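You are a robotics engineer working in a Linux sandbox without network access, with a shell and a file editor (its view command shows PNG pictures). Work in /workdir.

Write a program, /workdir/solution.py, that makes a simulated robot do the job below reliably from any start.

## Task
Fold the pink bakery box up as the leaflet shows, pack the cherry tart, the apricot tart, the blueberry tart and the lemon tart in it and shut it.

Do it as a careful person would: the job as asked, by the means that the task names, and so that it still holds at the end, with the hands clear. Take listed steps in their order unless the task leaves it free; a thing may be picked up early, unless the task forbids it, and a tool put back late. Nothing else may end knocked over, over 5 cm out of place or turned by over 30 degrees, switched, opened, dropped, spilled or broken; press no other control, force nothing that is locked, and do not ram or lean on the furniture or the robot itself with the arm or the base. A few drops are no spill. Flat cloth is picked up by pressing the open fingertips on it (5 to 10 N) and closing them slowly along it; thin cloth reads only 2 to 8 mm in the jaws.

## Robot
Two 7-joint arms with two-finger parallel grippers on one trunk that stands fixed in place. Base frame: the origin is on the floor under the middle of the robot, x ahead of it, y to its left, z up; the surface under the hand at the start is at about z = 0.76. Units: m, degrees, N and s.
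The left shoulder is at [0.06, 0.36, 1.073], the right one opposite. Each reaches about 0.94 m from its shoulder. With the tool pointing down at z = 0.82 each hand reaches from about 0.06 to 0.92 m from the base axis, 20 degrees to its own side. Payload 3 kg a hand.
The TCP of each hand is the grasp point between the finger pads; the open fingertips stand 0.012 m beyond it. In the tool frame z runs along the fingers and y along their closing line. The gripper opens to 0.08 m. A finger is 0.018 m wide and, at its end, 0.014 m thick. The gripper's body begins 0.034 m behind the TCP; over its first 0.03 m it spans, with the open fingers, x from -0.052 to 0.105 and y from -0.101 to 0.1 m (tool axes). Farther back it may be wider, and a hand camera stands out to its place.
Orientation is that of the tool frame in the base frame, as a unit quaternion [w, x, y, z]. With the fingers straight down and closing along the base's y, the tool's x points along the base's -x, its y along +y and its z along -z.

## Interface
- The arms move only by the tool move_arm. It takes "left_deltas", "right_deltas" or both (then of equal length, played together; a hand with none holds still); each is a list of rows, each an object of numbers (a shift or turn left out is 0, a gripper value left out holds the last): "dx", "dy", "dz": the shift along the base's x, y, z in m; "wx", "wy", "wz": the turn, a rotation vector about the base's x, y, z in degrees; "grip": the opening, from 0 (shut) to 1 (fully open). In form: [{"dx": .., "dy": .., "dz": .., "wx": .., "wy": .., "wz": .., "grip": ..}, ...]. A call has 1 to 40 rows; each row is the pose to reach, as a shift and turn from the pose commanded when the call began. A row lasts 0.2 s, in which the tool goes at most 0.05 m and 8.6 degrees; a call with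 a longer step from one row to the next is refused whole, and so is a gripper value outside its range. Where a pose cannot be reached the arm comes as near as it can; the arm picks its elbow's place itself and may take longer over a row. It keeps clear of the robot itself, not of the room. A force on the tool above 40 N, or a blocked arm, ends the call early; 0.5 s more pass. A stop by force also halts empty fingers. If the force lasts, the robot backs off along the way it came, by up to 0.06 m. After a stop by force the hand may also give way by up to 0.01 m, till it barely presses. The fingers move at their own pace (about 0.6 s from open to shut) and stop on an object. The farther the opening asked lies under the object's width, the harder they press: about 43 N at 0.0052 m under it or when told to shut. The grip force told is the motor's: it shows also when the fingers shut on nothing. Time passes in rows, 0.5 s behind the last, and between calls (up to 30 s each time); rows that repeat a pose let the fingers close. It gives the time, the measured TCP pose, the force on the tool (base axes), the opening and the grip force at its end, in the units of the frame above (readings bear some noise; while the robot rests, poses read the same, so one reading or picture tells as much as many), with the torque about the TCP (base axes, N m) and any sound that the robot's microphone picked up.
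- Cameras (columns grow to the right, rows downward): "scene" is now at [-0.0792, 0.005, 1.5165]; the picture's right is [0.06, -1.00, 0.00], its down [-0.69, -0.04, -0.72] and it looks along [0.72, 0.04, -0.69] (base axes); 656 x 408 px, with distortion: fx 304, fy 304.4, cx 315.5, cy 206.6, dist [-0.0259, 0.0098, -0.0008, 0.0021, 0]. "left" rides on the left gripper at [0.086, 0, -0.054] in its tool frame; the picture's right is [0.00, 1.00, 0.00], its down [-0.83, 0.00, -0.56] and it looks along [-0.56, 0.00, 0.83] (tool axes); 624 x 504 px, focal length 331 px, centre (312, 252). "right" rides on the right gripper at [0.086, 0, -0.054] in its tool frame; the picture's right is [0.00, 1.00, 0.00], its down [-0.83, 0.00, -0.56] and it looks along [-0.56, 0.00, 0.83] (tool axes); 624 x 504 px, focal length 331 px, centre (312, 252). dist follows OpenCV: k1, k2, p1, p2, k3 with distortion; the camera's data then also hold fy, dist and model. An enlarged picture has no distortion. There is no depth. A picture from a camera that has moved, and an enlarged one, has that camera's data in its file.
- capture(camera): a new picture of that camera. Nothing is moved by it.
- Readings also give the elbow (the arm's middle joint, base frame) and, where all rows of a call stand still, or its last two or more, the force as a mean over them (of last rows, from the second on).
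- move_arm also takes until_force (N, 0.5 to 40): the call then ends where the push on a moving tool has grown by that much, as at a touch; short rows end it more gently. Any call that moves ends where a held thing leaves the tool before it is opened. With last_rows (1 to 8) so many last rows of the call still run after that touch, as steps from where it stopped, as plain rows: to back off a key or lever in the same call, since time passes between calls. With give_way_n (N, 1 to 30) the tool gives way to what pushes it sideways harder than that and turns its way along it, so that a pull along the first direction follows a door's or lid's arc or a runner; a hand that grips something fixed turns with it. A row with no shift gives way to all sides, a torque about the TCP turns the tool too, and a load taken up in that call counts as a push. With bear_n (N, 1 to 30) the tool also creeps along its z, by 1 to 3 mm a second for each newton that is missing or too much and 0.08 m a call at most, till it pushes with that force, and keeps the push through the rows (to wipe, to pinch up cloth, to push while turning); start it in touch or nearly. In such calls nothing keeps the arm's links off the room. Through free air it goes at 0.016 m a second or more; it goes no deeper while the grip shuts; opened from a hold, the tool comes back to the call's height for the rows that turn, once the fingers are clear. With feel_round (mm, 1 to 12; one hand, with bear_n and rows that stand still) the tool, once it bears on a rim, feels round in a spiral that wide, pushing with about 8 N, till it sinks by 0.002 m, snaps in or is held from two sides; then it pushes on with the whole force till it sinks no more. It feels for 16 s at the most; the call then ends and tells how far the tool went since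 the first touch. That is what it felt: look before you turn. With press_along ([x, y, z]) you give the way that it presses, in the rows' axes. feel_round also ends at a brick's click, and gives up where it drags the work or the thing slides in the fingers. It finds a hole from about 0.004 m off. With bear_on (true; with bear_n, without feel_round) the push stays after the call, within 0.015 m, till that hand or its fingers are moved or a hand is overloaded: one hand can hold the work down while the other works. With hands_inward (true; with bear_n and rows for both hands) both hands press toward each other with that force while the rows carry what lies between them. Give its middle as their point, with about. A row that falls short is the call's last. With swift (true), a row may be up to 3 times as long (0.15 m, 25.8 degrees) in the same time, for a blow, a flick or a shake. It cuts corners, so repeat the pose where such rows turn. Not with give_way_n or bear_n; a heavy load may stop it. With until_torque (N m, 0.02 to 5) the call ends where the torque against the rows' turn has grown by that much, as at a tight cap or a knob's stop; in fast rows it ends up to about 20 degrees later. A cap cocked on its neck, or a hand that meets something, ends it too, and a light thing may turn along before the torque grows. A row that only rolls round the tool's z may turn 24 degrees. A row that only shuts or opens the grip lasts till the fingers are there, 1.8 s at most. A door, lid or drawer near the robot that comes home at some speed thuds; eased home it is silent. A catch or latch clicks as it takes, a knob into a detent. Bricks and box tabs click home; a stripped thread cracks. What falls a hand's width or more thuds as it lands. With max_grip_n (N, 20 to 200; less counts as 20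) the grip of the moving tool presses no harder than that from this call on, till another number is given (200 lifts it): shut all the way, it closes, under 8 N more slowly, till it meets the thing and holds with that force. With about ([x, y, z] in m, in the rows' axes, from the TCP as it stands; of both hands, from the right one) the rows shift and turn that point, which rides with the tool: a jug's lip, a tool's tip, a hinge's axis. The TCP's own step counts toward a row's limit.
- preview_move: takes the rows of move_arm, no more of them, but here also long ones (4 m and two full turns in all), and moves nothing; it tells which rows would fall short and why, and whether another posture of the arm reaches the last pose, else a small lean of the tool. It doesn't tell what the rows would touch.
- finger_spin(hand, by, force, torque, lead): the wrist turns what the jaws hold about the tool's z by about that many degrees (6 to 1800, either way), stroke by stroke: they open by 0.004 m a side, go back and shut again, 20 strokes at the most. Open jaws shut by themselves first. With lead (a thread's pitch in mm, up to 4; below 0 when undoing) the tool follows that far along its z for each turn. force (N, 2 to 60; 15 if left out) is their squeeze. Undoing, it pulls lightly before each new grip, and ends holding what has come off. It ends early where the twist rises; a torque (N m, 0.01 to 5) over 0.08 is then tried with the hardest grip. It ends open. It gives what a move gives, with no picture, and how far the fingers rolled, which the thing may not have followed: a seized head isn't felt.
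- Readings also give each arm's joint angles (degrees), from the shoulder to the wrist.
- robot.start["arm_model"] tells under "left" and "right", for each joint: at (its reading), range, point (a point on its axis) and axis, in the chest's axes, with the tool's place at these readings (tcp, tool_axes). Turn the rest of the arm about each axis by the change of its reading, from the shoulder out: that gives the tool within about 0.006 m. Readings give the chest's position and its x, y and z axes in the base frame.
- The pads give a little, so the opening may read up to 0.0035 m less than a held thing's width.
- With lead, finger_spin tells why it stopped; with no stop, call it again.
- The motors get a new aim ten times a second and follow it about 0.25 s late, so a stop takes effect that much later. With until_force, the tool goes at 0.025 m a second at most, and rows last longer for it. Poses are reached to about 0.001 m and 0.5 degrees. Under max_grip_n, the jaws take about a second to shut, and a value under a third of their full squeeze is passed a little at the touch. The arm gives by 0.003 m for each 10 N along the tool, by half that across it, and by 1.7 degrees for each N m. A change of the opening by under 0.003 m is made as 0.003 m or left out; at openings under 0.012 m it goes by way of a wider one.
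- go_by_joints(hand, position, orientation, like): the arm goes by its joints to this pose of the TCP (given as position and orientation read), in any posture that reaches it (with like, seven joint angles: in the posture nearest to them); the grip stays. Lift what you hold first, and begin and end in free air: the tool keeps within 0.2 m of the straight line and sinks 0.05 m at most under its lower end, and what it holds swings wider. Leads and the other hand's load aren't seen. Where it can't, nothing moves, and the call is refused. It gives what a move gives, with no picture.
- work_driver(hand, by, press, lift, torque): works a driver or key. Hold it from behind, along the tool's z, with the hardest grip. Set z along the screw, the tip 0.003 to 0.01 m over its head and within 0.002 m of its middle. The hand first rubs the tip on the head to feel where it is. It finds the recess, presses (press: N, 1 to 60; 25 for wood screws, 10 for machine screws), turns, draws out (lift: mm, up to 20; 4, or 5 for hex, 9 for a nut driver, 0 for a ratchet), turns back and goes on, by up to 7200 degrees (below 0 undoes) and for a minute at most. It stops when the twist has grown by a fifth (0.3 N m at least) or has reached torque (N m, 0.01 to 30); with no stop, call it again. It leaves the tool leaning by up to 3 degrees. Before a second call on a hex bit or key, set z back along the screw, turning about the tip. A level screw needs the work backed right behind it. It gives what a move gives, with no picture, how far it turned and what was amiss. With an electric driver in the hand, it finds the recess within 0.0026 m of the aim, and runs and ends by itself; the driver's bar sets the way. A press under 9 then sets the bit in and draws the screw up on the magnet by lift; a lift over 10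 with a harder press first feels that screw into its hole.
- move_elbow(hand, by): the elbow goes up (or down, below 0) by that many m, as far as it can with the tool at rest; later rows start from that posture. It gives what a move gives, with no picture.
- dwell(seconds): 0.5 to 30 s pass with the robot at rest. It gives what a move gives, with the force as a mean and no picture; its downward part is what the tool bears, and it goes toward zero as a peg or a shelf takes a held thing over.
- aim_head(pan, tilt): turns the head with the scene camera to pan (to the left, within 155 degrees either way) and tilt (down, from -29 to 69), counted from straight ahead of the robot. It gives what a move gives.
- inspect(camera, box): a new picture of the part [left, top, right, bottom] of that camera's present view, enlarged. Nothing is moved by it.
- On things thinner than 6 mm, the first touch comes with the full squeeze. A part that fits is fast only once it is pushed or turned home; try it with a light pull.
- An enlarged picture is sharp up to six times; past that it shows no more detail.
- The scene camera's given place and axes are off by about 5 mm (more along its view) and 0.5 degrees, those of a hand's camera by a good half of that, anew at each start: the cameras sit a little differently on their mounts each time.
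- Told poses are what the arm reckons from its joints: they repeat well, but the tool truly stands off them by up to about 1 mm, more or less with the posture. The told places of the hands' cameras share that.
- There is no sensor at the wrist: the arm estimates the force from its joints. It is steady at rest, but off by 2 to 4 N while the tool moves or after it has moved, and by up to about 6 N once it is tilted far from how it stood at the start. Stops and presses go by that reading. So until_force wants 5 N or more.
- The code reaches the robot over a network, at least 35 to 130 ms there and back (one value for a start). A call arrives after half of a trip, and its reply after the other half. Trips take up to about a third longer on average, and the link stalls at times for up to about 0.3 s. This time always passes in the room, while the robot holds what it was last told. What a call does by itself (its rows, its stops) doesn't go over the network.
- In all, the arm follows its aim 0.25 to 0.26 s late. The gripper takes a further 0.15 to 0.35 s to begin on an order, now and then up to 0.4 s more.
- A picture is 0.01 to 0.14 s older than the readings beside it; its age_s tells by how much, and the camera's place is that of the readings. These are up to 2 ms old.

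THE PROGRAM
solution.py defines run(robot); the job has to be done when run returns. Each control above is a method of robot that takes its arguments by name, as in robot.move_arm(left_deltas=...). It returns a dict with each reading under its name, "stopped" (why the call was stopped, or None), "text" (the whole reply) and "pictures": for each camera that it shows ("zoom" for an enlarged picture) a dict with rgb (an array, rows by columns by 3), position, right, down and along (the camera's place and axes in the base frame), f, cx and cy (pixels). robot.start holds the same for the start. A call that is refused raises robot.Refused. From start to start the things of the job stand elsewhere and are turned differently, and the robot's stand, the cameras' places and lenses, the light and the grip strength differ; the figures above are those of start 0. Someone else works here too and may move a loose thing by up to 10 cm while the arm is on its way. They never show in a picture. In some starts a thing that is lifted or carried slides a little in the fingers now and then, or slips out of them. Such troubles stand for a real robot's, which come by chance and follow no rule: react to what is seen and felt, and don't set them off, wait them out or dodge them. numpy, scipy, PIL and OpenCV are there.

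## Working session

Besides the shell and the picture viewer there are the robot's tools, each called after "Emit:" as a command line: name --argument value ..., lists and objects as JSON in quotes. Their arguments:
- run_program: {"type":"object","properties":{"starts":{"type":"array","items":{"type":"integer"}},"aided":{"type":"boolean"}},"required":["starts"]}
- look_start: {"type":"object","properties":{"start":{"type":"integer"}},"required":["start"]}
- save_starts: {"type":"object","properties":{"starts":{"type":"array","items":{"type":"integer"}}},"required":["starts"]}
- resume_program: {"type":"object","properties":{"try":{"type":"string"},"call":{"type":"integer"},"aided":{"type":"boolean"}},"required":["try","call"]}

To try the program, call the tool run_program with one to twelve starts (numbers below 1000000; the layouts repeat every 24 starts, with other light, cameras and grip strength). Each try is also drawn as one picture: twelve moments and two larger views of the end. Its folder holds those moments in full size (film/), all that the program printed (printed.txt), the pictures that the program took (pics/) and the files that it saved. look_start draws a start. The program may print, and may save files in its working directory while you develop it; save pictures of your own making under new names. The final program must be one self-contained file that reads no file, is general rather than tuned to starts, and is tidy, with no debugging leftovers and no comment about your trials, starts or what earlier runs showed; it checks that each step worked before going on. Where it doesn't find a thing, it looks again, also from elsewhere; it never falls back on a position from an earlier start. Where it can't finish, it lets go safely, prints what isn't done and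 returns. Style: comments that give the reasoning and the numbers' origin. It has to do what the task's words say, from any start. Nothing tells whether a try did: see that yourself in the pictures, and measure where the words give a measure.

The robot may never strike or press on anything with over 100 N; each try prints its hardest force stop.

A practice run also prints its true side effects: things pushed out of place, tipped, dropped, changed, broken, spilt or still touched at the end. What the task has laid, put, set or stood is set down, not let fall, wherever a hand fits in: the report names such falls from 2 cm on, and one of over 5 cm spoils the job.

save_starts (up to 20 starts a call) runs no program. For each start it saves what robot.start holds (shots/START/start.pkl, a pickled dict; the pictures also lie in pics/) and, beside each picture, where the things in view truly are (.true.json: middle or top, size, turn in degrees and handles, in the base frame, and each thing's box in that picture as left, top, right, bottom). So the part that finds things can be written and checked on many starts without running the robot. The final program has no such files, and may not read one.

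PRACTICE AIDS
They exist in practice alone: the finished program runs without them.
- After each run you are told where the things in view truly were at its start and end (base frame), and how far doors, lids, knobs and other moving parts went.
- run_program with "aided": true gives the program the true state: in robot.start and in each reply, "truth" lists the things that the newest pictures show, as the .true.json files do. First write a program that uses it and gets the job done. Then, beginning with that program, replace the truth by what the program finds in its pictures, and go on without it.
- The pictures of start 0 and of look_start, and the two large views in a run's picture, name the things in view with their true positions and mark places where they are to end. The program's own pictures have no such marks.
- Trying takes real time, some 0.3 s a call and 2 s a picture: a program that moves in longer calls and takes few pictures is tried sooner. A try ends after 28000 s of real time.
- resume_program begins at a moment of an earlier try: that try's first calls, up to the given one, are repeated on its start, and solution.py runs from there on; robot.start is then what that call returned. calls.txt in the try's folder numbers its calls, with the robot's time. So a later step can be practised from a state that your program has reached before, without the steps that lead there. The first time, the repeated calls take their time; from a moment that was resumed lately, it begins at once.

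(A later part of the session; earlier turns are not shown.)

```bash
cd /workdir && cat ex/dev.py && cat /tmp/t5.py && ls runs | tail -5 && ls runs/058_start0 | head -40 && cat runs/058_start0/log.txt | cut -c1-220 | tail -60
```

```text
import builtins, pickle, sys
LOG=open('log.txt','w')
def print(*a,**k): builtins.print(*a,file=LOG,flush=True)
def _ab(k): return ''.join(w[0] for w in k.split()) if ' ' in k else k
def _nm(k): return k if isinstance(k,str) else {'side':'%ss','wing':'%slw','ear':'%s%se'}[k[0]]%(('lr'[k[1]>0],)+(('fb'[k[2]>0],) if len(k)>2 else ()))
_TN={'front wall':'front','wall top':'top','inner wall':'inner','back wall':'back','lid flap':'flap','front flap':'flap'}
class Spy:
    def __init__(s,r): s.r=r; s.start=r.start; s.Refused=r.Refused; s.n=N0; s.truth=None; s.t=0; s.job=None; s.tl=open('trace.txt','w')
    def __getattr__(s,name):
        def f(**k):
            s.n+=1; r=getattr(s.r,name)(**k); s.t=r.get('t',s.t)
            if name=='capture': s.truth=r.get('truth')
            if name=='move_arm':
                fr=sys._getframe(1); st=[]
                while fr and len(st)<9: st.append(fr.f_code.co_name); fr=fr.f_back
                st='<'.join(x for x in st if x not in('play','move','attempt','run','_run','<lambda>','<module>','w'))[:60]
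                h='left' if 'left_deltas' in k else 'right'
                builtins.print(s.n,round(s.t,1),h[0],st,len(k[h+'_deltas']),np.round(r[h+'_position'],4).tolist(),r[h+'_force'],r[h+'_opening'],r[h+'_grasp_force'],'q7',round(r[h+'_joint angles'][6]),file=s.tl,flush=True)
                ex=[l[:130] for l in r['text'].split('\n') if not l.startswith(('t:','left_','right_','chest','head','left joints','right joints','truth','stops so far')) and 'as much as was asked' not in l and l.strip()]
                ex=[l for l in ex if not l.startswith(('bore','pressed'))]
                if ex: print('  >>',s.n,h[0],st,ex)
            return r
        return f
def _truth(spy):
    t=spy.truth
    if not t: return {}
    T={(lambda n:_TN.get(n,_ab(n)))(x['name'].replace('pink bakery box','').strip() or 'box'):x for x in (t['things'] if isinstance(t,dict) else t)}
    if 'top' in T and 'inner' in T: T['inner']=dict(now=T['inner']['now']+T['top']['now'])
    else: T.pop('inner',0)
    T.pop('top',0); return T
_pic=Watch.picture; PICS=[]
def _picture(self,hand):
    p=_pic(self,hand); d=dict(n=self.robot.n,hand=hand,shot=dict(rgb=p.rgb,position=p.place,right=p.axes[0],down=p.axes[1],along=p.axes[2],f=p.f,cx=p.centre[0],cy=p.centre[1]),mount=p.mount.copy(),parts=self.robot_parts(hand),box=dict(self.box),truth=_truth(self.robot))
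    pickle.dump(d,open('v%04d.pkl'%self.robot.n,'wb')); return p
Watch.picture=_picture
_match=Watch.match
def _m(self,picture,box,unsure=()):
    r=_match(self,picture,box,unsure); self.support=r[1]; return r
Watch.match=_m
_look=Watch.look
def _l(self,*unsure,**k):
    try: _look(self,*unsure,**k)
    finally:
        T=_truth(self.robot); b=self.box; e=''
        if 'box' in T: e='err %.1f %.1f %.1f tilt %s'%((b['x']-T['box']['centre'][0])*1e3,(b['y']-T['box']['centre'][1])*1e3,wrap(b['yaw']-T['box']['yaw']),T['box']['tilt'])
        print(' look',self.robot.n,'(%.3f %.3f %.1f) s%.2f'%(b['x'],b['y'],b['yaw'],self.support),e,' '.join(('*' if n in unsure else '')+'%s=%.0f'%(_nm(n),b[n])+('/%.0f'%T[_nm(n)]['now'] if _nm(n) in T and 'now' in T[_nm(n)] else '') for n in PANELS if n in unsure or (n=='inner' and 'front' in unsure) or (n=='lid' and 'back' in unsure) or (_nm(n) in T and abs(T[_nm(n)].get('now',0)-b[n])>3)))
Watch.look=_l
_te=Fold.touch_edge
def _t(self,*a,**k):
    r=_te(self,*a,**k); print('  edge %.1f'%(r*1e3),self.robot.n); return r
Fold.touch_edge=_t
_att=Job.attempt
def _a(self,what,do,done,panels):
    global SKIP
    if SKIP and what!=SKIP: return
    SKIP=None
    st=dict(what=what,n=self.robot.n,box={k:float(v) for k,v in self.box.items()},mounts={h:m.tolist() for h,m in self.mounts.items()},edge=self.edge and float(self.edge),tarts={k:v.tolist() for k,v in self.tarts.items()},tray=self.tray and [x.tolist() for x in self.tray])
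    builtins.print(st,file=open('states.txt','a')); print('==',what,'call',self.robot.n,'t',round(self.robot.t))
    if what==STOP: raise GiveUp('dev stop')
    _att(self,what,do,done,panels)
Job.attempt=_a
_run=run
def run(robot):
    if STATE:
        s=robot.start if 'left_position' in robot.start else robot.dwell(seconds=0.5)
        spy=Spy(robot); spy.n+=s is not robot.start; spy.start={**s,'arm_model':ARM}
        init=Job.__init__
        def _i(self,r):
            init(self,r); self.box=Box(STATE['box']); self.edge=STATE['edge']; self.tarts={k:np.array(v) for k,v in STATE['tarts'].items()}; self.tray=tuple(map(np.array,STATE['tray']))
            for h in HANDS: self.mounts[h][:]=STATE['mounts'][h]
        Job.__init__=_i
    else: spy=Spy(robot)
    try: _run(spy)
    except Exception:
        import traceback; print(traceback.format_exc())
    print('END t',spy.t,'calls',spy.n)
exec(open('/tmp/t4.py').read().split("if __name__")[0])
from PIL import Image
def draw(p,box):
    im=p.rgb.copy(); im[p.open<.5]//=2
    for o in box.outlines(): cv2.polylines(im,[np.round(p.project(o)*16).astype(np.int32)],True,(0,255,0),1,cv2.LINE_AA,shift=4)
    return im
ims=[]
for a in sys.argv[2:]:
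    n,*un=a.split(',')
    d=pickle.load(open(f'/workdir/runs/{sys.argv[1]}/v{int(n):04d}.pkl','rb')); p=Picture(d['shot'],d['mount'],d['parts']); b0=Box(d['box'])
    b,su=W.match(p,b0,un); show(n,b,su,d['truth'],['back','lid','flap']); print('   moved',((b.at(0,0)-b0.at(0,0))*1e3).round(1),list(find_tarts(p,p.place))); ims.append(draw(p,b))
ims+=[ims[0]*0]*(-len(ims)%3)
Image.fromarray(np.vstack([np.hstack(ims[i:i+3]) for i in range(0,len(ims),3)])).save('/tmp/m.png')
056_start0
057_start0
058_start0
059_start0
060_start0
calls.txt
film
film.png
log.txt
pics
printed.txt
solution.py
states.txt
trace.txt
v0137.pkl
v0143.pkl
v0156.pkl
v0166.pkl
v0168.pkl
v0174.pkl
v0187.pkl
v0197.pkl
v0199.pkl
v0205.pkl
v0231.pkl
v0241.pkl
v0243.pkl
v0249.pkl
v0277.pkl
v0300.pkl
v0304.pkl
v0310.pkl
v0335.pkl
v0345.pkl
v0355.pkl
v0361.pkl
v0370.pkl
v0382.pkl
v0385.pkl
v0387.pkl
v0392.pkl
v0395.pkl
v0404.pkl
v0406.pkl
v0408.pkl
== roll the front wall in call 135 t 0
 look 137 (0.661 -0.224 1.9) s0.90 err 1.1 -1.2 -0.1 tilt 0 
 look 143 (0.664 -0.224 2.0) s0.90 err 1.5 -1.2 -0.0 tilt 0 
  edge 5.2 148
 look 156 (0.664 -0.222 1.9) s0.91 err 1.2 0.5 -0.1 tilt 0 *front=-0/0 inner=9
  >> 159 r touch_edge<_t<stand_front<fold_front<_a ['stopped in row 1 (right hand): the force on the tool passed its limit at 40 N (the readings are from after the stop); the commande']
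Trying to roll the front wall in: stopped in row 1 (right hand): the force on the tool passed its limit at 40 N (the readings are from after the stop).
 look 166 (0.664 -0.223 1.9) s0.89 err 1.1 -0.4 -0.1 tilt 0 *front=0/0 inner=7/4
 look 168 (0.664 -0.223 1.9) s0.91 err 1.3 -0.2 -0.1 tilt 0 
 look 174 (0.667 -0.223 2.3) s0.91 err 0.8 -0.6 0.3 tilt 0 
  edge -1.2 179
 look 187 (0.668 -0.222 2.3) s0.91 err 1.9 0.2 0.3 tilt 0 *front=2/-0 inner=26
  >> 190 r touch_edge<_t<stand_front<fold_front<_a ['stopped in row 1 (right hand): the force on the tool passed its limit at 40 N (the readings are from after the stop); the commande']
Trying to roll the front wall in: stopped in row 1 (right hand): the force on the tool passed its limit at 40 N (the readings are from after the stop).
 look 197 (0.668 -0.222 2.3) s0.89 err 1.8 0.1 0.3 tilt 0 *front=2/0 inner=24/24
 look 199 (0.668 -0.222 2.3) s0.90 err 2.1 -0.3 0.3 tilt 0 
 look 205 (0.671 -0.222 2.6) s0.92 err 1.6 0.1 0.6 tilt 0 
  edge 4.0 210
  >> 226 r press<latch_front<fold_front<_a ['heard: click, click']
 look 231 (0.672 -0.221 2.4) s0.95 err 1.6 -0.4 0.4 tilt 0 *front=88/89 inner=180/179
== fold the wings call 233 t 472
 look 241 (0.622 -0.246 0.1) s0.99 err 1.6 0.4 0.1 tilt 0 
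 look 243 (0.621 -0.246 -0.0) s0.99 err 1.5 0.1 -0.0 tilt 0 
 look 249 (0.622 -0.247 0.1) s0.95 err 2.0 -0.8 0.1 tilt 0 
  edge -2.1 257
  edge -1.7 265
 look 277 (0.621 -0.247 -0.2) s0.93 err 2.1 -0.4 -0.2 tilt 0 *rlw=95/95
  edge -1.3 282
  edge -3.1 288
 look 300 (0.627 -0.248 0.4) s0.92 err 2.5 -1.7 0.4 tilt 0 *llw=94/94
== fold the flap call 302 t 610
 look 304 (0.625 -0.246 0.5) s0.98 err 1.6 0.4 0.5 tilt 0 
 look 310 (0.626 -0.245 0.5) s0.76 err 1.6 -0.0 0.5 tilt 0 
  edge 0.5 316
  edge -1.8 324
 look 335 (0.627 -0.246 0.7) s0.98 err 2.2 0.0 -0.3 tilt 0 *flap=31
 look 345 (0.628 -0.247 0.7) s0.96 err 1.8 -1.4 -0.3 tilt 0 *flap=71
== raise the back wall call 346 t 694
 look 355 (0.667 -0.068 -179.6) s0.93 err 1.6 0.2 0.4 tilt 0 
 look 361 (0.669 -0.068 -179.6) s0.93 err 1.9 0.3 0.4 tilt 0 
 look 370 (0.670 -0.067 -179.3) s0.94 err 1.1 -0.3 -0.3 tilt 0 *back=12/15 lid=3
 look 382 (0.670 -0.065 -179.4) s0.90 err 1.2 1.9 0.6 tilt 0 *back=36 lid=11/5
== pack the cherry tart call 382 t 788
  >> 390 l grip<pack<_a ['stopped in row 2 (left hand): the held thing left the tool; the commanded pose is now the measured one']
 look 395 (0.670 -0.066 -179.3) s0.95 err 0.8 0.8 0.7 tilt 0 back=37/41 lid=10/5 flap=68/71
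== pack the apricot tart call 404 t 835
  >> 411 l grip<pack<_a ['stopped in row 2 (left hand): the held thing left the tool; the commanded pose is now the measured one']
== pack the blueberry tart call 420 t 861
  >> 427 l grip<pack<_a ['stopped in row 2 (left hand): the held thing left the tool; the commanded pose is now the measured one']
  >> 449 l grip<pack<_a ['stopped in row 2 (left hand): the held thing left the tool; the commanded pose is now the measured one']
== pack the lemon tart call 458 t 918
  >> 465 l grip<pack<_a ['stopped in row 1 (left hand): the held thing left the tool; the commanded pose is now the measured one']
== shut the lid call 475 t 946
 look 478 (0.672 -0.065 -179.8) s0.90 err 1.4 2.4 0.2 tilt 0 *back=36/41 lid=11/5
 look 484 (0.673 -0.067 -179.9) s0.94 err 1.8 -0.1 0.1 tilt 0 flap=68/71
 look 510 (0.673 -0.064 -180.1) s0.98 err 1.6 1.9 -0.1 tilt 0 *back=86/88 lid=93/92 lbe=85/89
END t 1008.9 calls 511
```

```bash
cd /workdir && python3 /tmp/t5.py 058_start0 392 413 429 451 468 475; sed -n '/^386 /,/^404 /p' runs/058_start0/trace.txt | cut -c1-200; sed -n '/^42[0-9] /p' runs/058_start0/trace.txt | cut -c1-200
```

```text
392 s0.29 err 0.5 -2.2 0.4 back=37/41 lid=11/5 flap=68
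   moved [-0.7 -4.1  0. ] []
413 s0.72 err 1.1 -1.9 0.8 back=37/41 lid=10 flap=68
   moved [-0.2 -2.2  0. ] []
429 s0.32 err 3.0 -2.6 0.4 back=36/41 lid=10/5 flap=68
   moved [-1.  -1.5  0. ] ['cherry', 'apricot']
451 s0.30 err 3.2 -1.9 0.4 back=36/41 lid=10/5 flap=69
   moved [-0.9 -0.9  0. ] ['cherry']
468 s0.55 err 2.9 -2.5 0.4 back=37/41 lid=11 flap=69
   moved [-1.3 -3.   0. ] ['apricot']
475 s0.88 err 2.9 0.9 -0.4 back=37 lid=11 flap=69
   moved [0.6 0.4 0. ] ['cherry', 'apricot', 'blueberry', 'lemon']
386 797.8 l fly<pack<_a 9 [0.7283, 0.3603, 0.8708] [0.3, -0.2, 1.9] 0.0605 0.1 q7 -53
388 799.2 l fly<pack<_a 2 [0.7282, 0.3586, 0.811] [0.9, 1.0, 1.1] 0.0605 0.0 q7 -52
389 801.0 l enter<pack<_a 6 [0.7281, 0.3598, 0.7852] [-0.4, 0.3, 1.2] 0.0605 0.1 q7 -53
390 802.2 l grip<pack<_a 2 [0.7278, 0.3603, 0.7848] [0.5, -0.1, 0.9] 0.0434 1.1 q7 -53
391 808.0 l pack<_a 22 [0.706, -0.0985, 0.8447] [-0.5, 0.3, -0.5] 0.0443 4.9 q7 -51
393 812.7 l pack<_a 19 [0.7289, 0.36, 0.8452] [1.6, -0.9, 0.8] 0.0443 3.9 q7 -53
394 815.3 r fly<view<view<look<_l<pack 10 [0.7015, -0.2145, 1.0471] [-2.6, 0.1, 4.8] 0.0 33.2 q7 12
396 818.4 r fly<travel<park<pack<_a 11 [0.4995, -0.5164, 1.0198] [1.6, 0.3, 4.0] 0.0 34.0 q7 -78
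397 823.0 l pack<_a 19 [0.7056, -0.0991, 0.8438] [0.0, 0.1, 0.1] 0.0443 4.5 q7 -51
398 824.5 l pack<_a 4 [0.7056, -0.099, 0.7974] [-0.2, 0.0, 2.3] 0.0443 4.1 q7 -51
399 826.0 l pack<_a 4 [0.7055, -0.0993, 0.7855] [-0.2, 0.6, 2.0] 0.0443 3.5 q7 -51
400 828.2 l grip<pack<_a 2 [0.7055, -0.0993, 0.7853] [-0.2, 0.8, 2.2] 0.0553 0.0 q7 -51
401 830.2 l rise<pack<_a 6 [0.705, -0.0995, 0.8747] [-0.7, 0.6, 0.2] 0.0553 0.0 q7 -51
402 832.2 l rise<clear<view<spot<pack<_a 7 [0.7051, -0.0995, 0.9947] [0.0, 0.2, 1.3] 0.0553 0.1 q7 -51
403 835.4 l fly<view<view<spot<pack 13 [0.6613, -0.0496, 1.007] [0.8, -0.7, 0.9] 0.0 33.4 q7 32
405 838.1 l fly<view<view<spot<pack 8 [0.7654, 0.2735, 1.007] [0.7, -0.5, 1.9] 0.0 33.6 q7 6
407 840.7 l fly<pack<_a 8 [0.7358, 0.273, 0.8704] [0.2, 0.2, 1.7] 0.0601 0.1 q7 -40
409 842.1 l fly<pack<_a 2 [0.7348, 0.2723, 0.8106] [-0.6, -0.6, 2.5] 0.0601 0.0 q7 -40
410 844.1 l enter<pack<_a 6 [0.7352, 0.2722, 0.785] [1.2, 0.1, 2.4] 0.0601 0.1 q7 -40
411 845.2 l grip<pack<_a 2 [0.7353, 0.2724, 0.7852] [1.4, 0.0, 2.5] 0.0432 4.7 q7 -40
412 849.2 l pack<_a 17 [0.635, -0.0383, 0.8432] [0.7, 0.7, 1.3] 0.0434 5.8 q7 -47
414 850.9 l pack<_a 4 [0.6349, -0.0392, 0.7961] [0.8, -0.3, 1.3] 0.0434 5.7 q7 -46
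415 852.3 l pack<_a 4 [0.635, -0.0388, 0.7845] [0.7, -0.3, 1.9] 0.0434 6.2 q7 -46
416 853.8 l grip<pack<_a 2 [0.635, -0.0387, 0.7845] [0.9, -0.2, 2.2] 0.0553 0.0 q7 -46
417 855.6 l rise<pack<_a 6 [0.635, -0.0388, 0.8742] [1.1, -0.3, 1.1] 0.0553 0.0 q7 -47
418 857.7 l rise<clear<view<spot<pack<_a 7 [0.6346, -0.0384, 0.9949] [1.4, 0.2, 0.6] 0.0553 0.2 q7 -49
419 860.9 l fly<view<view<spot<pack 13 [0.6655, -0.0392, 1.0074] [0.2, -1.2, 0.9] 0.0 32.9 q7 32
421 863.7 l fly<view<view<spot<pack 9 [0.6867, 0.354, 1.0068] [0.8, -1.7, 1.4] 0.0 33.3 q7 -1
423 867.3 l fly<pack<_a 13 [0.6567, 0.3543, 0.8708] [-1.2, -0.1, 1.4] 0.0603 0.1 q7 -85
425 868.6 l fly<pack<_a 2 [0.6563, 0.3542, 0.8107] [-0.3, 0.6, 1.6] 0.0603 0.0 q7 -86
426 870.5 l enter<pack<_a 6 [0.6562, 0.3537, 0.7855] [0.5, 0.2, 1.3] 0.0603 0.0 q7 -85
427 871.7 l grip<pack<_a 2 [0.6566, 0.3536, 0.7846] [0.6, 1.1, 1.6] 0.0391 15.2 q7 -85
428 877.0 l pack<_a 22 [0.6377, -0.102, 0.8435] [1.4, 0.1, 0.9] 0.0448 0.1 q7 -45
430 878.6 l pack<_a 4 [0.6379, -0.1024, 0.797] [-0.3, -0.4, 2.4] 0.0448 0.1 q7 -45
431 880.0 l pack<_a 4 [0.6382, -0.1026, 0.7848] [0.3, 0.3, 2.1] 0.0448 0.1 q7 -45
432 881.4 l grip<pack<_a 2 [0.6381, -0.1025, 0.7847] [0.6, 0.5, 2.0] 0.0547 0.1 q7 -45
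433 883.2 l rise<pack<_a 6 [0.6381, -0.1027, 0.8747] [-0.3, 0.7, 1.4] 0.0547 0.1 q7 -45
434 885.3 l rise<clear<view<spot<pack<_a 7 [0.6381, -0.1024, 0.991] [0.3, -1.2, 1.4] 0.0547 0.1 q7 -46
435 888.5 l fly<view<view<spot<pack 13 [0.6407, -0.0809, 1.0066] [-0.1, 0.1, 1.3] 0.0 32.9 q7 35
437 889.8 l fly<view<view<spot<pack 1 [0.6543, -0.0626, 1.0072] [0.0, 0.0, -0.2] 0.0 33.1 q7 33
439 891.1 l fly<view<view<spot<pack 1 [0.6655, -0.043, 1.0061] [1.1, -0.7, 3.3] 0.0 33.0 q7 31
441 892.9 l fly<view<view<spot<pack 4 [0.6682, 0.0976, 1.0073] [1.7, -0.5, 0.7] 0.0 33.1 q7 20
443 895.5 l fly<view<view<spot<pack 4 [0.6486, 0.2467, 1.0063] [0.2, -0.2, 1.5] 0.0 33.3 q7 8
445 898.1 l fly<pack<_a 4 [0.6178, 0.2467, 0.8709] [0.3, 0.6, 1.9] 0.0605 0.1 q7 0
447 899.4 l fly<pack<_a 2 [0.6208, 0.2468, 0.8102] [0.5, 0.6, 2.2] 0.0605 0.1 q7 -1
448 901.1 l enter<pack<_a 5 [0.6219, 0.2455, 0.786] [0.0, -0.6, 1.1] 0.0605 0.1 q7 -1
449 902.7 l grip<pack<_a 2 [0.6218, 0.2455, 0.7855] [-0.2, -0.4, 1.2] 0.0452 2.4 q7 -1
450 906.7 l pack<_a 17 [0.6388, -0.1023, 0.8445] [-0.7, -0.4, 0.3] 0.0452 2.2 q7 -44
452 908.4 l pack<_a 4 [0.6382, -0.1023, 0.7973] [0.5, 0.0, 1.5] 0.0452 2.9 q7 -44
453 909.8 l pack<_a 4 [0.6389, -0.1032, 0.7864] [1.1, -1.5, 5.5] 0.0452 2.5 q7 -44
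454 911.1 l grip<pack<_a 2 [0.6386, -0.1027, 0.7844] [-0.7, 0.4, 0.8] 0.0551 0.0 q7 -44
455 912.9 l rise<pack<_a 6 [0.6387, -0.1024, 0.875] [0.2, 0.9, 1.0] 0.0551 0.0 q7 -44
456 915.0 l rise<clear<view<spot<pack<_a 7 [0.6383, -0.1027, 0.9924] [0.5, -1.0, 0.1] 0.0551 0.1 q7 -46
457 918.2 l fly<view<view<spot<pack 13 [0.6413, -0.081, 1.0065] [0.0, 0.0, 2.1] 0.0 33.1 q7 36
459 920.8 l fly<view<view<spot<pack 8 [0.6953, 0.2652, 1.0076] [0.3, -0.9, 0.8] 0.0 33.4 q7 6
461 924.6 l fly<pack<_a 13 [0.664, 0.2649, 0.8697] [1.3, -0.1, 2.6] 0.0603 0.1 q7 -78
463 926.1 l fly<pack<_a 2 [0.6656, 0.2644, 0.8102] [-0.5, 1.0, 0.2] 0.0603 0.1 q7 -77
464 927.9 l enter<pack<_a 5 [0.6649, 0.2647, 0.7863] [-0.8, 0.2, 1.1] 0.0603 0.0 q7 -76
465 929.1 l grip<pack<_a 2 [0.665, 0.2647, 0.7864] [-0.8, 0.1, 1.0] 0.0434 5.1 q7 -76
466 929.9 l grip<pack<_a 1 [0.665, 0.2647, 0.7864] [-0.8, 0.1, 1.0] 0.0434 5.2 q7 -76
467 933.8 l pack<_a 16 [0.7083, -0.0381, 0.8437] [0.6, 0.9, 2.5] 0.0434 5.9 q7 -54
469 935.4 l pack<_a 4 [0.7084, -0.0387, 0.7968] [0.3, 0.0, 1.9] 0.0434 4.9 q7 -54
470 936.9 l pack<_a 4 [0.7084, -0.0389, 0.7849] [0.1, 0.0, 3.8] 0.0434 4.8 q7 -54
471 938.4 l grip<pack<_a 2 [0.7081, -0.0387, 0.7841] [0.2, -0.3, 1.2] 0.0554 0.1 q7 -54
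472 940.4 l rise<pack<_a 6 [0.7084, -0.0385, 0.8747] [-0.5, 0.3, 1.6] 0.0554 0.0 q7 -54
473 942.4 l rise<clear<view<spot<pack<_a 7 [0.7087, -0.0385, 0.996] [0.9, -0.1, 1.2] 0.0554 0.0 q7 -55
474 945.6 l fly<view<view<spot<pack 13 [0.6866, -0.0089, 1.0073] [0.8, -0.5, 1.0] 0.0 33.2 q7 28
476 949.4 l fly<travel<park<shut<_a 11 [0.5001, 0.3843, 1.0197] [0.5, 0.1, 1.4] 0.0 33.8 q7 -60
477 952.0 r fly<view<view<look<_l<shut 10 [0.7034, -0.1458, 1.0469] [0.4, 1.6, 3.2] 0.0 32.9 q7 18
479 955.8 l fly<travel<touch_down<shut<_a 13 [0.673, 0.0119, 0.8884] [0.7, -1.5, 0.7] 0.0484 0.0 q7 -118
480 958.6 l enter<touch_down<shut<_a 11 [0.6717, 0.0116, 0.8358] [-0.6, -1.4, 0.9] 0.0484 0.1 q7 -122
481 961.1 l shift<feel<touch_down<shut<_a 10 [0.6716, 0.0118, 0.8287] [0.6, -0.5, 0.5] 0.0484 0.0 q7 -122
482 962.1 l shift<bear<shut<_a 1 [0.6722, 0.0111, 0.8284] [-3.4, 0.1, 15.9] 0.0481 0.0 q7 -123
483 962.9 r fly<view<view<look<_l<confirm<shut 1 [0.7032, -0.1851, 1.0467] [1.5, 1.4, 5.5] 0.0 33.4 q7 14
485 965.5 r fly<travel<shut<_a 9 [0.6533, -0.3716, 0.9106] [0.5, 2.0, 2.3] 0.0796 0.1 q7 -44
486 967.4 r shut<_a<_run_code 6 [0.653, -0.3106, 0.8507] [-0.7, 0.8, 2.2] 0.0796 0.0 q7 -46
487 970.6 r shut<_a<_run_code 13 [0.6524, -0.1642, 0.9109] [-0.5, 1.9, 3.1] 0.0796 0.0 q7 -36
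488 972.8 r shut<_a<_run_code 8 [0.6529, -0.17, 0.8585] [0.7, -0.3, 3.0] 0.0796 0.2 q7 -41
489 979.5 r shut<_a<_run_code 30 [0.6528, -0.121, 0.8298] [1.7, 0.9, 3.4] 0.0796 0.1 q7 -29
490 980.7 l rise<shut<_a<_run_code 3 [0.6713, 0.0117, 0.8303] [0.1, 0.5, -1.3] 0.0484 0.1 q7 -122
491 981.7 l shift<shut<_a 1 [0.6714, 0.0418, 0.831] [-0.4, -1.7, 0.1] 0.0484 0.0 q7 -124
492 983.1 l fly<shut<_a 4 [0.6722, 0.0249, 0.87] [1.6, -0.4, 1.5] 0.0245 0.0 q7 -95
493 986.6 l shut<_a<_run_code 14 [0.6735, 0.0044, 0.8523] [0.8, 2.1, 1.3] 0.0245 0.1 q7 -94
494 987.4 r shut<_a<_run_code 1 [0.6529, -0.1205, 0.8271] [0.3, -0.6, 3.4] 0.0796 0.1 q7 -27
495 988.3 l shut<_a<_run_code 1 [0.6733, 0.0058, 0.8457] [1.4, 1.0, 0.8] 0.0245 0.1 q7 -95
496 989.1 r shut<_a<_run_code 1 [0.6527, -0.1193, 0.8243] [-1.3, -2.3, 4.0] 0.0796 0.1 q7 -25
497 989.9 l shut<_a<_run_code 1 [0.6731, 0.0077, 0.8382] [0.1, 0.4, 1.5] 0.0245 0.1 q7 -96
498 990.8 r shut<_a<_run_code 1 [0.6528, -0.1184, 0.8227] [-1.1, -2.0, 2.6] 0.0796 0.2 q7 -23
499 991.6 l shut<_a<_run_code 1 [0.6732, 0.0099, 0.8317] [1.0, 1.6, 1.5] 0.0245 0.1 q7 -97
500 992.5 r shut<_a<_run_code 1 [0.6527, -0.1174, 0.8203] [-0.5, -2.0, 3.5] 0.0797 1.1 q7 -22
501 993.3 l shut<_a<_run_code 1 [0.6737, 0.0114, 0.8261] [0.4, 3.1, 6.5] 0.0245 0.1 q7 -98
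502 994.1 l shut<_a<_run_code 1 [0.6731, 0.0145, 0.8251] [-0.7, -3.2, 5.0] 0.0245 0.0 q7 -98
503 995.1 l shift<shut<_a 1 [0.673, 0.0366, 0.8337] [1.2, -1.4, 1.1] 0.0245 0.1 q7 -100
504 997.8 r shut<_a<_run_code 10 [0.6534, -0.1154, 0.8056] [-0.2, 0.3, 4.8] 0.0797 0.1 q7 -20
505 998.6 r shift<shut<_a 1 [0.6533, -0.1248, 0.815] [1.9, 1.0, 2.3] 0.0796 0.1 q7 -20
506 999.6 r shift<shut<_a 2 [0.6524, -0.1555, 0.895] [0.9, 1.0, 3.0] 0.0796 0.1 q7 -16
507 1001.1 l rise<clear<travel<park<shut<_a 4 [0.6734, 0.0363, 0.872] [0.2, -1.3, 0.9] 0.0245 0.0 q7 -97
508 1003.9 l fly<travel<park<shut<_a 11 [0.5, 0.3828, 1.0197] [0.3, 0.2, 2.0] 0.0 29.7 q7 -55
509 1005.6 r fly<view<view<look<_l<shut 5 [0.7032, -0.0669, 1.0473] [0.4, -0.2, 3.5] 0.0 23.0 q7 22
511 1008.9 r fly<travel<park<_run_code 11 [0.4999, -0.3139, 1.0191] [0.0, 1.7, 4.0] 0.0 22.5 q7 -52
421 863.7 l fly<view<view<spot<pack 9 [0.6867, 0.354, 1.0068] [0.8, -1.7, 1.4] 0.0 33.3 q7 -1
423 867.3 l fly<pack<_a 13 [0.6567, 0.3543, 0.8708] [-1.2, -0.1, 1.4] 0.0603 0.1 q7 -85
425 868.6 l fly<pack<_a 2 [0.6563, 0.3542, 0.8107] [-0.3, 0.6, 1.6] 0.0603 0.0 q7 -86
426 870.5 l enter<pack<_a 6 [0.6562, 0.3537, 0.7855] [0.5, 0.2, 1.3] 0.0603 0.0 q7 -85
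427 871.7 l grip<pack<_a 2 [0.6566, 0.3536, 0.7846] [0.6, 1.1, 1.6] 0.0391 15.2 q7 -85
428 877.0 l pack<_a 22 [0.6377, -0.102, 0.8435] [1.4, 0.1, 0.9] 0.0448 0.1 q7 -45
```

View /tmp/m.png

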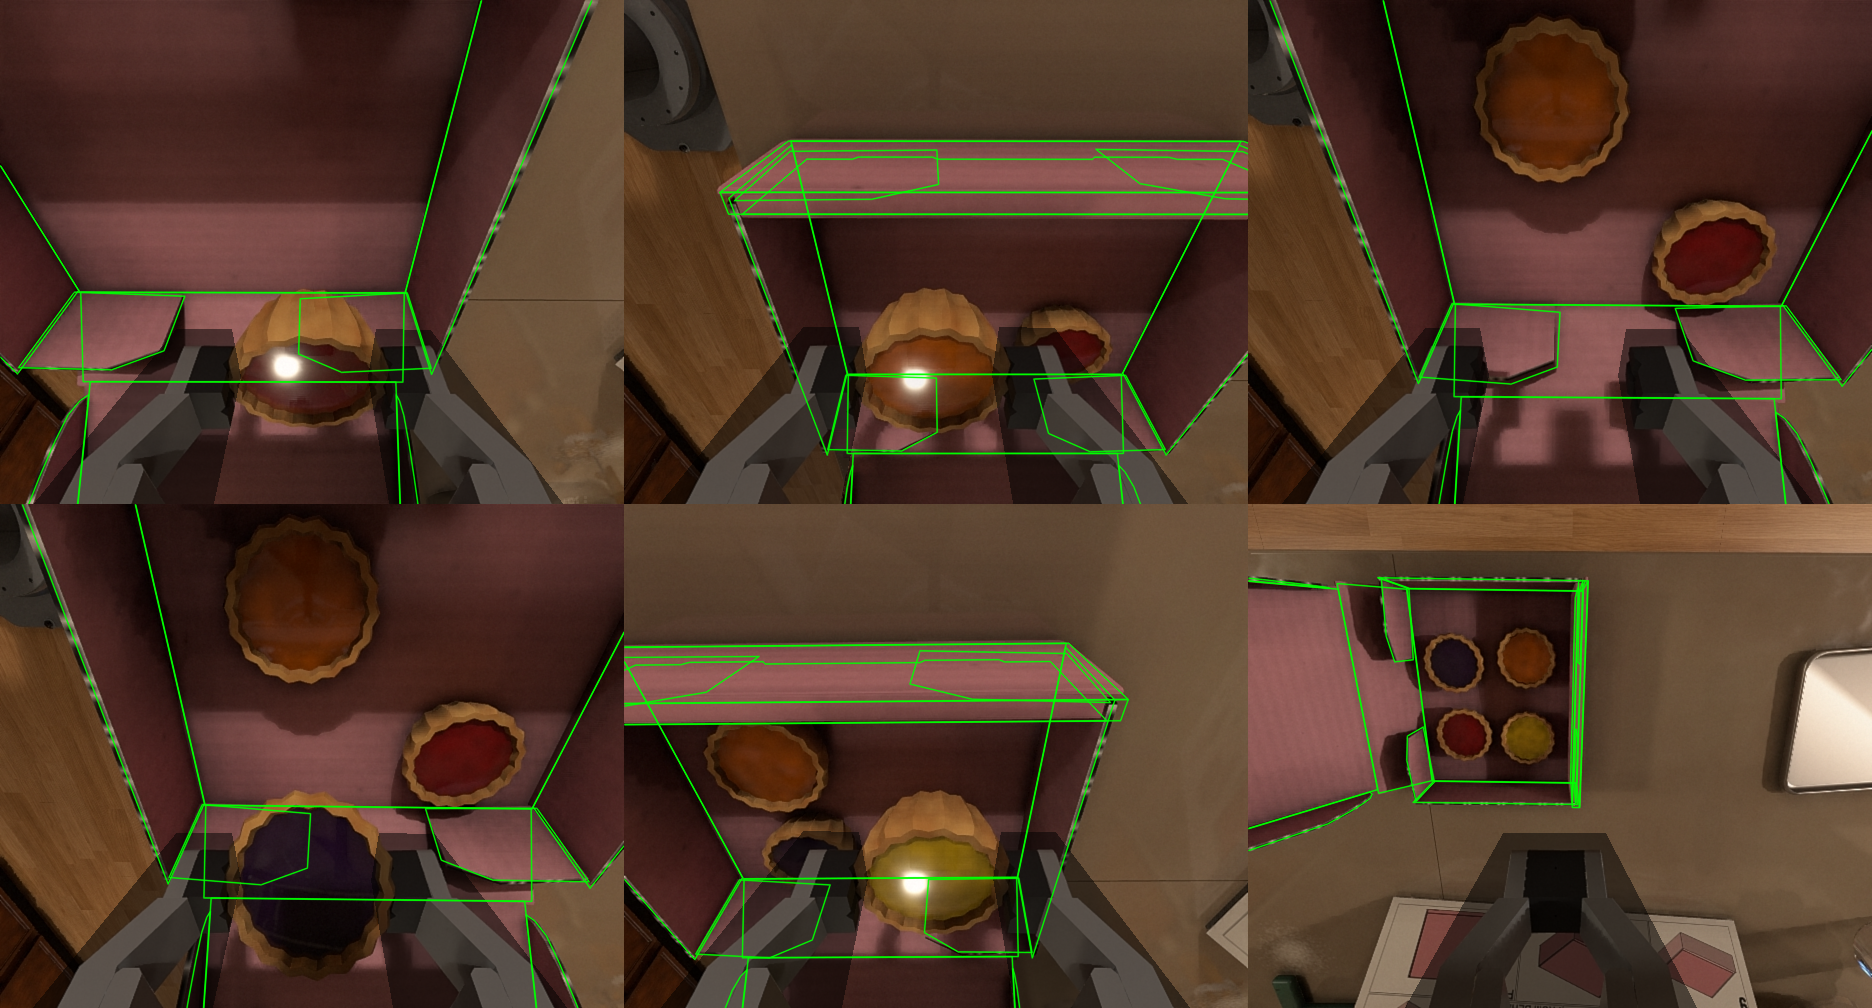

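```bash
cd /workdir; for r in 059 060; do echo == $r; cat runs/${r}_start0/log.txt | cut -c1-200 | head -60; cat runs/${r}_start0/printed.txt | tail -5; done; ls -t ex | head -3
```

```text
== 059
0.0540 -> 0.0544 0.2N dt 871.5 | 0.0544 0.1
0.0510 -> 0.0513 0.0N dt 1.3 | 0.0513 0.1
0.0480 -> 0.0461 1.9N dt 1.4 | 0.0491 0.0
0.0520 -> 0.0517 0.2N dt 1.3 | 0.0517 0.1
  >> 9 l g<go<_run_code<_run_module_as_main ['stopped in row 1 (left hand): the held thing left the tool; the commanded pose is now the measured one']
0.0470 -> 0.0470 1.3N dt 1.3 | 0.0470 1.2
0.0510 -> 0.0509 0.0N dt 1.3 | 0.0509 0.1
  >> 13 l g<go<_run_code<_run_module_as_main ['stopped in row 1 (left hand): the held thing left the tool; the commanded pose is now the measured one']
0.0460 -> 0.0394 14.5N dt 1.4 | 0.0464 1.5
0.0500 -> 0.0506 0.0N dt 1.4 | 0.0506 0.0
0.0450 -> 0.0450 2.0N dt 1.1 | 0.0450 2.4
0.0490 -> 0.0490 0.1N dt 1.4 | 0.0490 0.2
  >> 21 l g<go<_run_code<_run_module_as_main ['stopped in row 1 (left hand): the held thing left the tool; the commanded pose is now the measured one']
0.0440 -> 0.0421 3.1N dt 1.1 | 0.0427 4.8
0.0600 -> 0.0598 0.2N dt 1.1 | 0.0598 0.1
up
0.0450 -> 0.0446 0.0N dt 1.5 | 0.0446 0.0
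0.0600 -> 0.0598 0.1N dt 1.4 | 0.0598 0.0
0.0450 -> 0.0446 0.0N dt 1.5 | 0.0446 0.0
0.0600 -> 0.0598 0.0N dt 1.5 | 0.0598 0.0
0.0450 -> 0.0446 0.1N dt 1.2 | 0.0446 0.1
0.0600 -> 0.0598 0.1N dt 1.4 | 0.0598 0.0
0.0500 -> 0.0497 0.0N dt 1.7 | 0.0497 0.1
0.0460 -> 0.0457 0.0N dt 1.5 | 0.0457 0.1
0.0500 -> 0.0497 0.0N dt 1.3 | 0.0497 0.1
0.0460 -> 0.0457 0.1N dt 1.0 | 0.0457 0.0
down
[0.657  0.3538 0.7839]
0.0540 -> 0.0538 0.0N dt 1.2 | 0.0538 0.0
0.0510 -> 0.0509 0.1N dt 1.4 | 0.0509 0.1
0.0480 -> 0.0481 1.1N dt 1.4 | 0.0481 0.7
0.0520 -> 0.0520 0.0N dt 1.9 | 0.0520 0.0
  >> 56 l g<go<_run_code<_run_module_as_main ['stopped in row 1 (left hand): the held thing left the tool; the commanded pose is now the measured one']
0.0470 -> 0.0461 1.5N dt 1.6 | 0.0461 1.6
0.0510 -> 0.0509 0.1N dt 1.3 | 0.0509 0.1
  >> 60 l g<go<_run_code<_run_module_as_main ['stopped in row 1 (left hand): the held thing left the tool; the commanded pose is now the measured one']
0.0460 -> 0.0454 1.4N dt 1.3 | 0.0454 2.5
0.0500 -> 0.0502 0.1N dt 1.0 | 0.0502 0.1
  >> 64 l g<go<_run_code<_run_module_as_main ['stopped in row 1 (left hand): the held thing left the tool; the commanded pose is now the measured one']
0.0450 -> 0.0389 15.4N dt 1.3 | 0.0455 3.8
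0.0600 -> 0.0603 0.1N dt 0.9 | 0.0603 0.1
END t 955.1 calls 67
== 060
[{'centre': [0.655, 0.354, 0.774], 'size': [0.05, 0.049, 0.02], 'yaw': -39.0, 'tilt': 0, 'foot_top_z': [0.764, 0.784]}]
  >> 2 l g<go<_run_code<_run_module_as_main ['stopped in row 3 (left hand): the held thing left the tool; the commanded pose is now the measured one']
0.0450 -> 0.0452 1.5N | 0.0454 1.2 | 0.0454 1.8 | 0.0454 1.4
0.0550 -> 0.0553 0.1N | 0.0553 0.0 | 0.0553 0.0 | 0.0553 0.0
  >> 11 l g<go<_run_code<_run_module_as_main ['stopped in row 2 (left hand): the held thing left the tool; the commanded pose is now the measured one']
0.0450 -> 0.0454 1.8N | 0.0454 1.7 | 0.0454 1.5 | 0.0454 1.4
0.0550 -> 0.0554 0.0N | 0.0554 0.1 | 0.0554 0.0 | 0.0554 0.0
  >> 20 l g<go<_run_code<_run_module_as_main ['stopped in row 1 (left hand): the held thing left the tool; the commanded pose is now the measured one']
0.0450 -> 0.0385 13.9N | 0.0455 3.8 | 0.0448 0.8 | 0.0452 1.6
  >> 24 l g<go<_run_code<_run_module_as_main ['stopped in row 1 (left hand): the held thing left the tool; the commanded pose is now the measured one']
0.0420 -> 0.0407 6.8N | 0.0407 6.7 | 0.0407 7.4 | 0.0407 7.1
0.0390 -> 0.0398 8.5N | 0.0398 8.7 | 0.0398 9.0 | 0.0398 8.5
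0.0550 -> 0.0547 0.0N | 0.0547 0.1 | 0.0547 0.0 | 0.0547 0.0
[{'centre': [0.656, 0.355, 0.774], 'size': [0.05, 0.049, 0.02], 'yaw': -39.0, 'tilt': 0, 'foot_top_z': [0.764, 0.784]}]
  >> 37 l g<go<_run_code<_run_module_as_main ['stopped in row 1 (left hand): the held thing left the tool; the commanded pose is now the measured one']
0.0450 -> 0.0441 2.9N | 0.0441 3.2 | 0.0441 2.5 | 0.0441 2.7
0.0350 -> 0.0373 19.3N | 0.0367 13.1 | 0.0367 13.4 | 0.0367 12.7
0.0310 -> 0.0335 11.6N | 0.0326 13.8 | 0.0328 13.7 | 0.0328 14.1
0.0550 -> 0.0547 0.1N | 0.0547 0.1 | 0.0547 0.1 | 0.0547 0.0
0.0450 -> 0.0446 0.0N | 0.0446 0.1 | 0.0446 0.1 | 0.0446 0.1
0.0600 -> 0.0598 0.0N | 0.0598 0.0 | 0.0598 0.3 | 0.0598 0.1
[{'centre': [0.657, 0.355, 0.774], 'size': [0.05, 0.049, 0.02], 'yaw': -40.0, 'tilt': 0, 'foot_top_z': [0.764, 0.784]}]
END t 940.4 calls 61
x2.py
x1.py
dev.py
```

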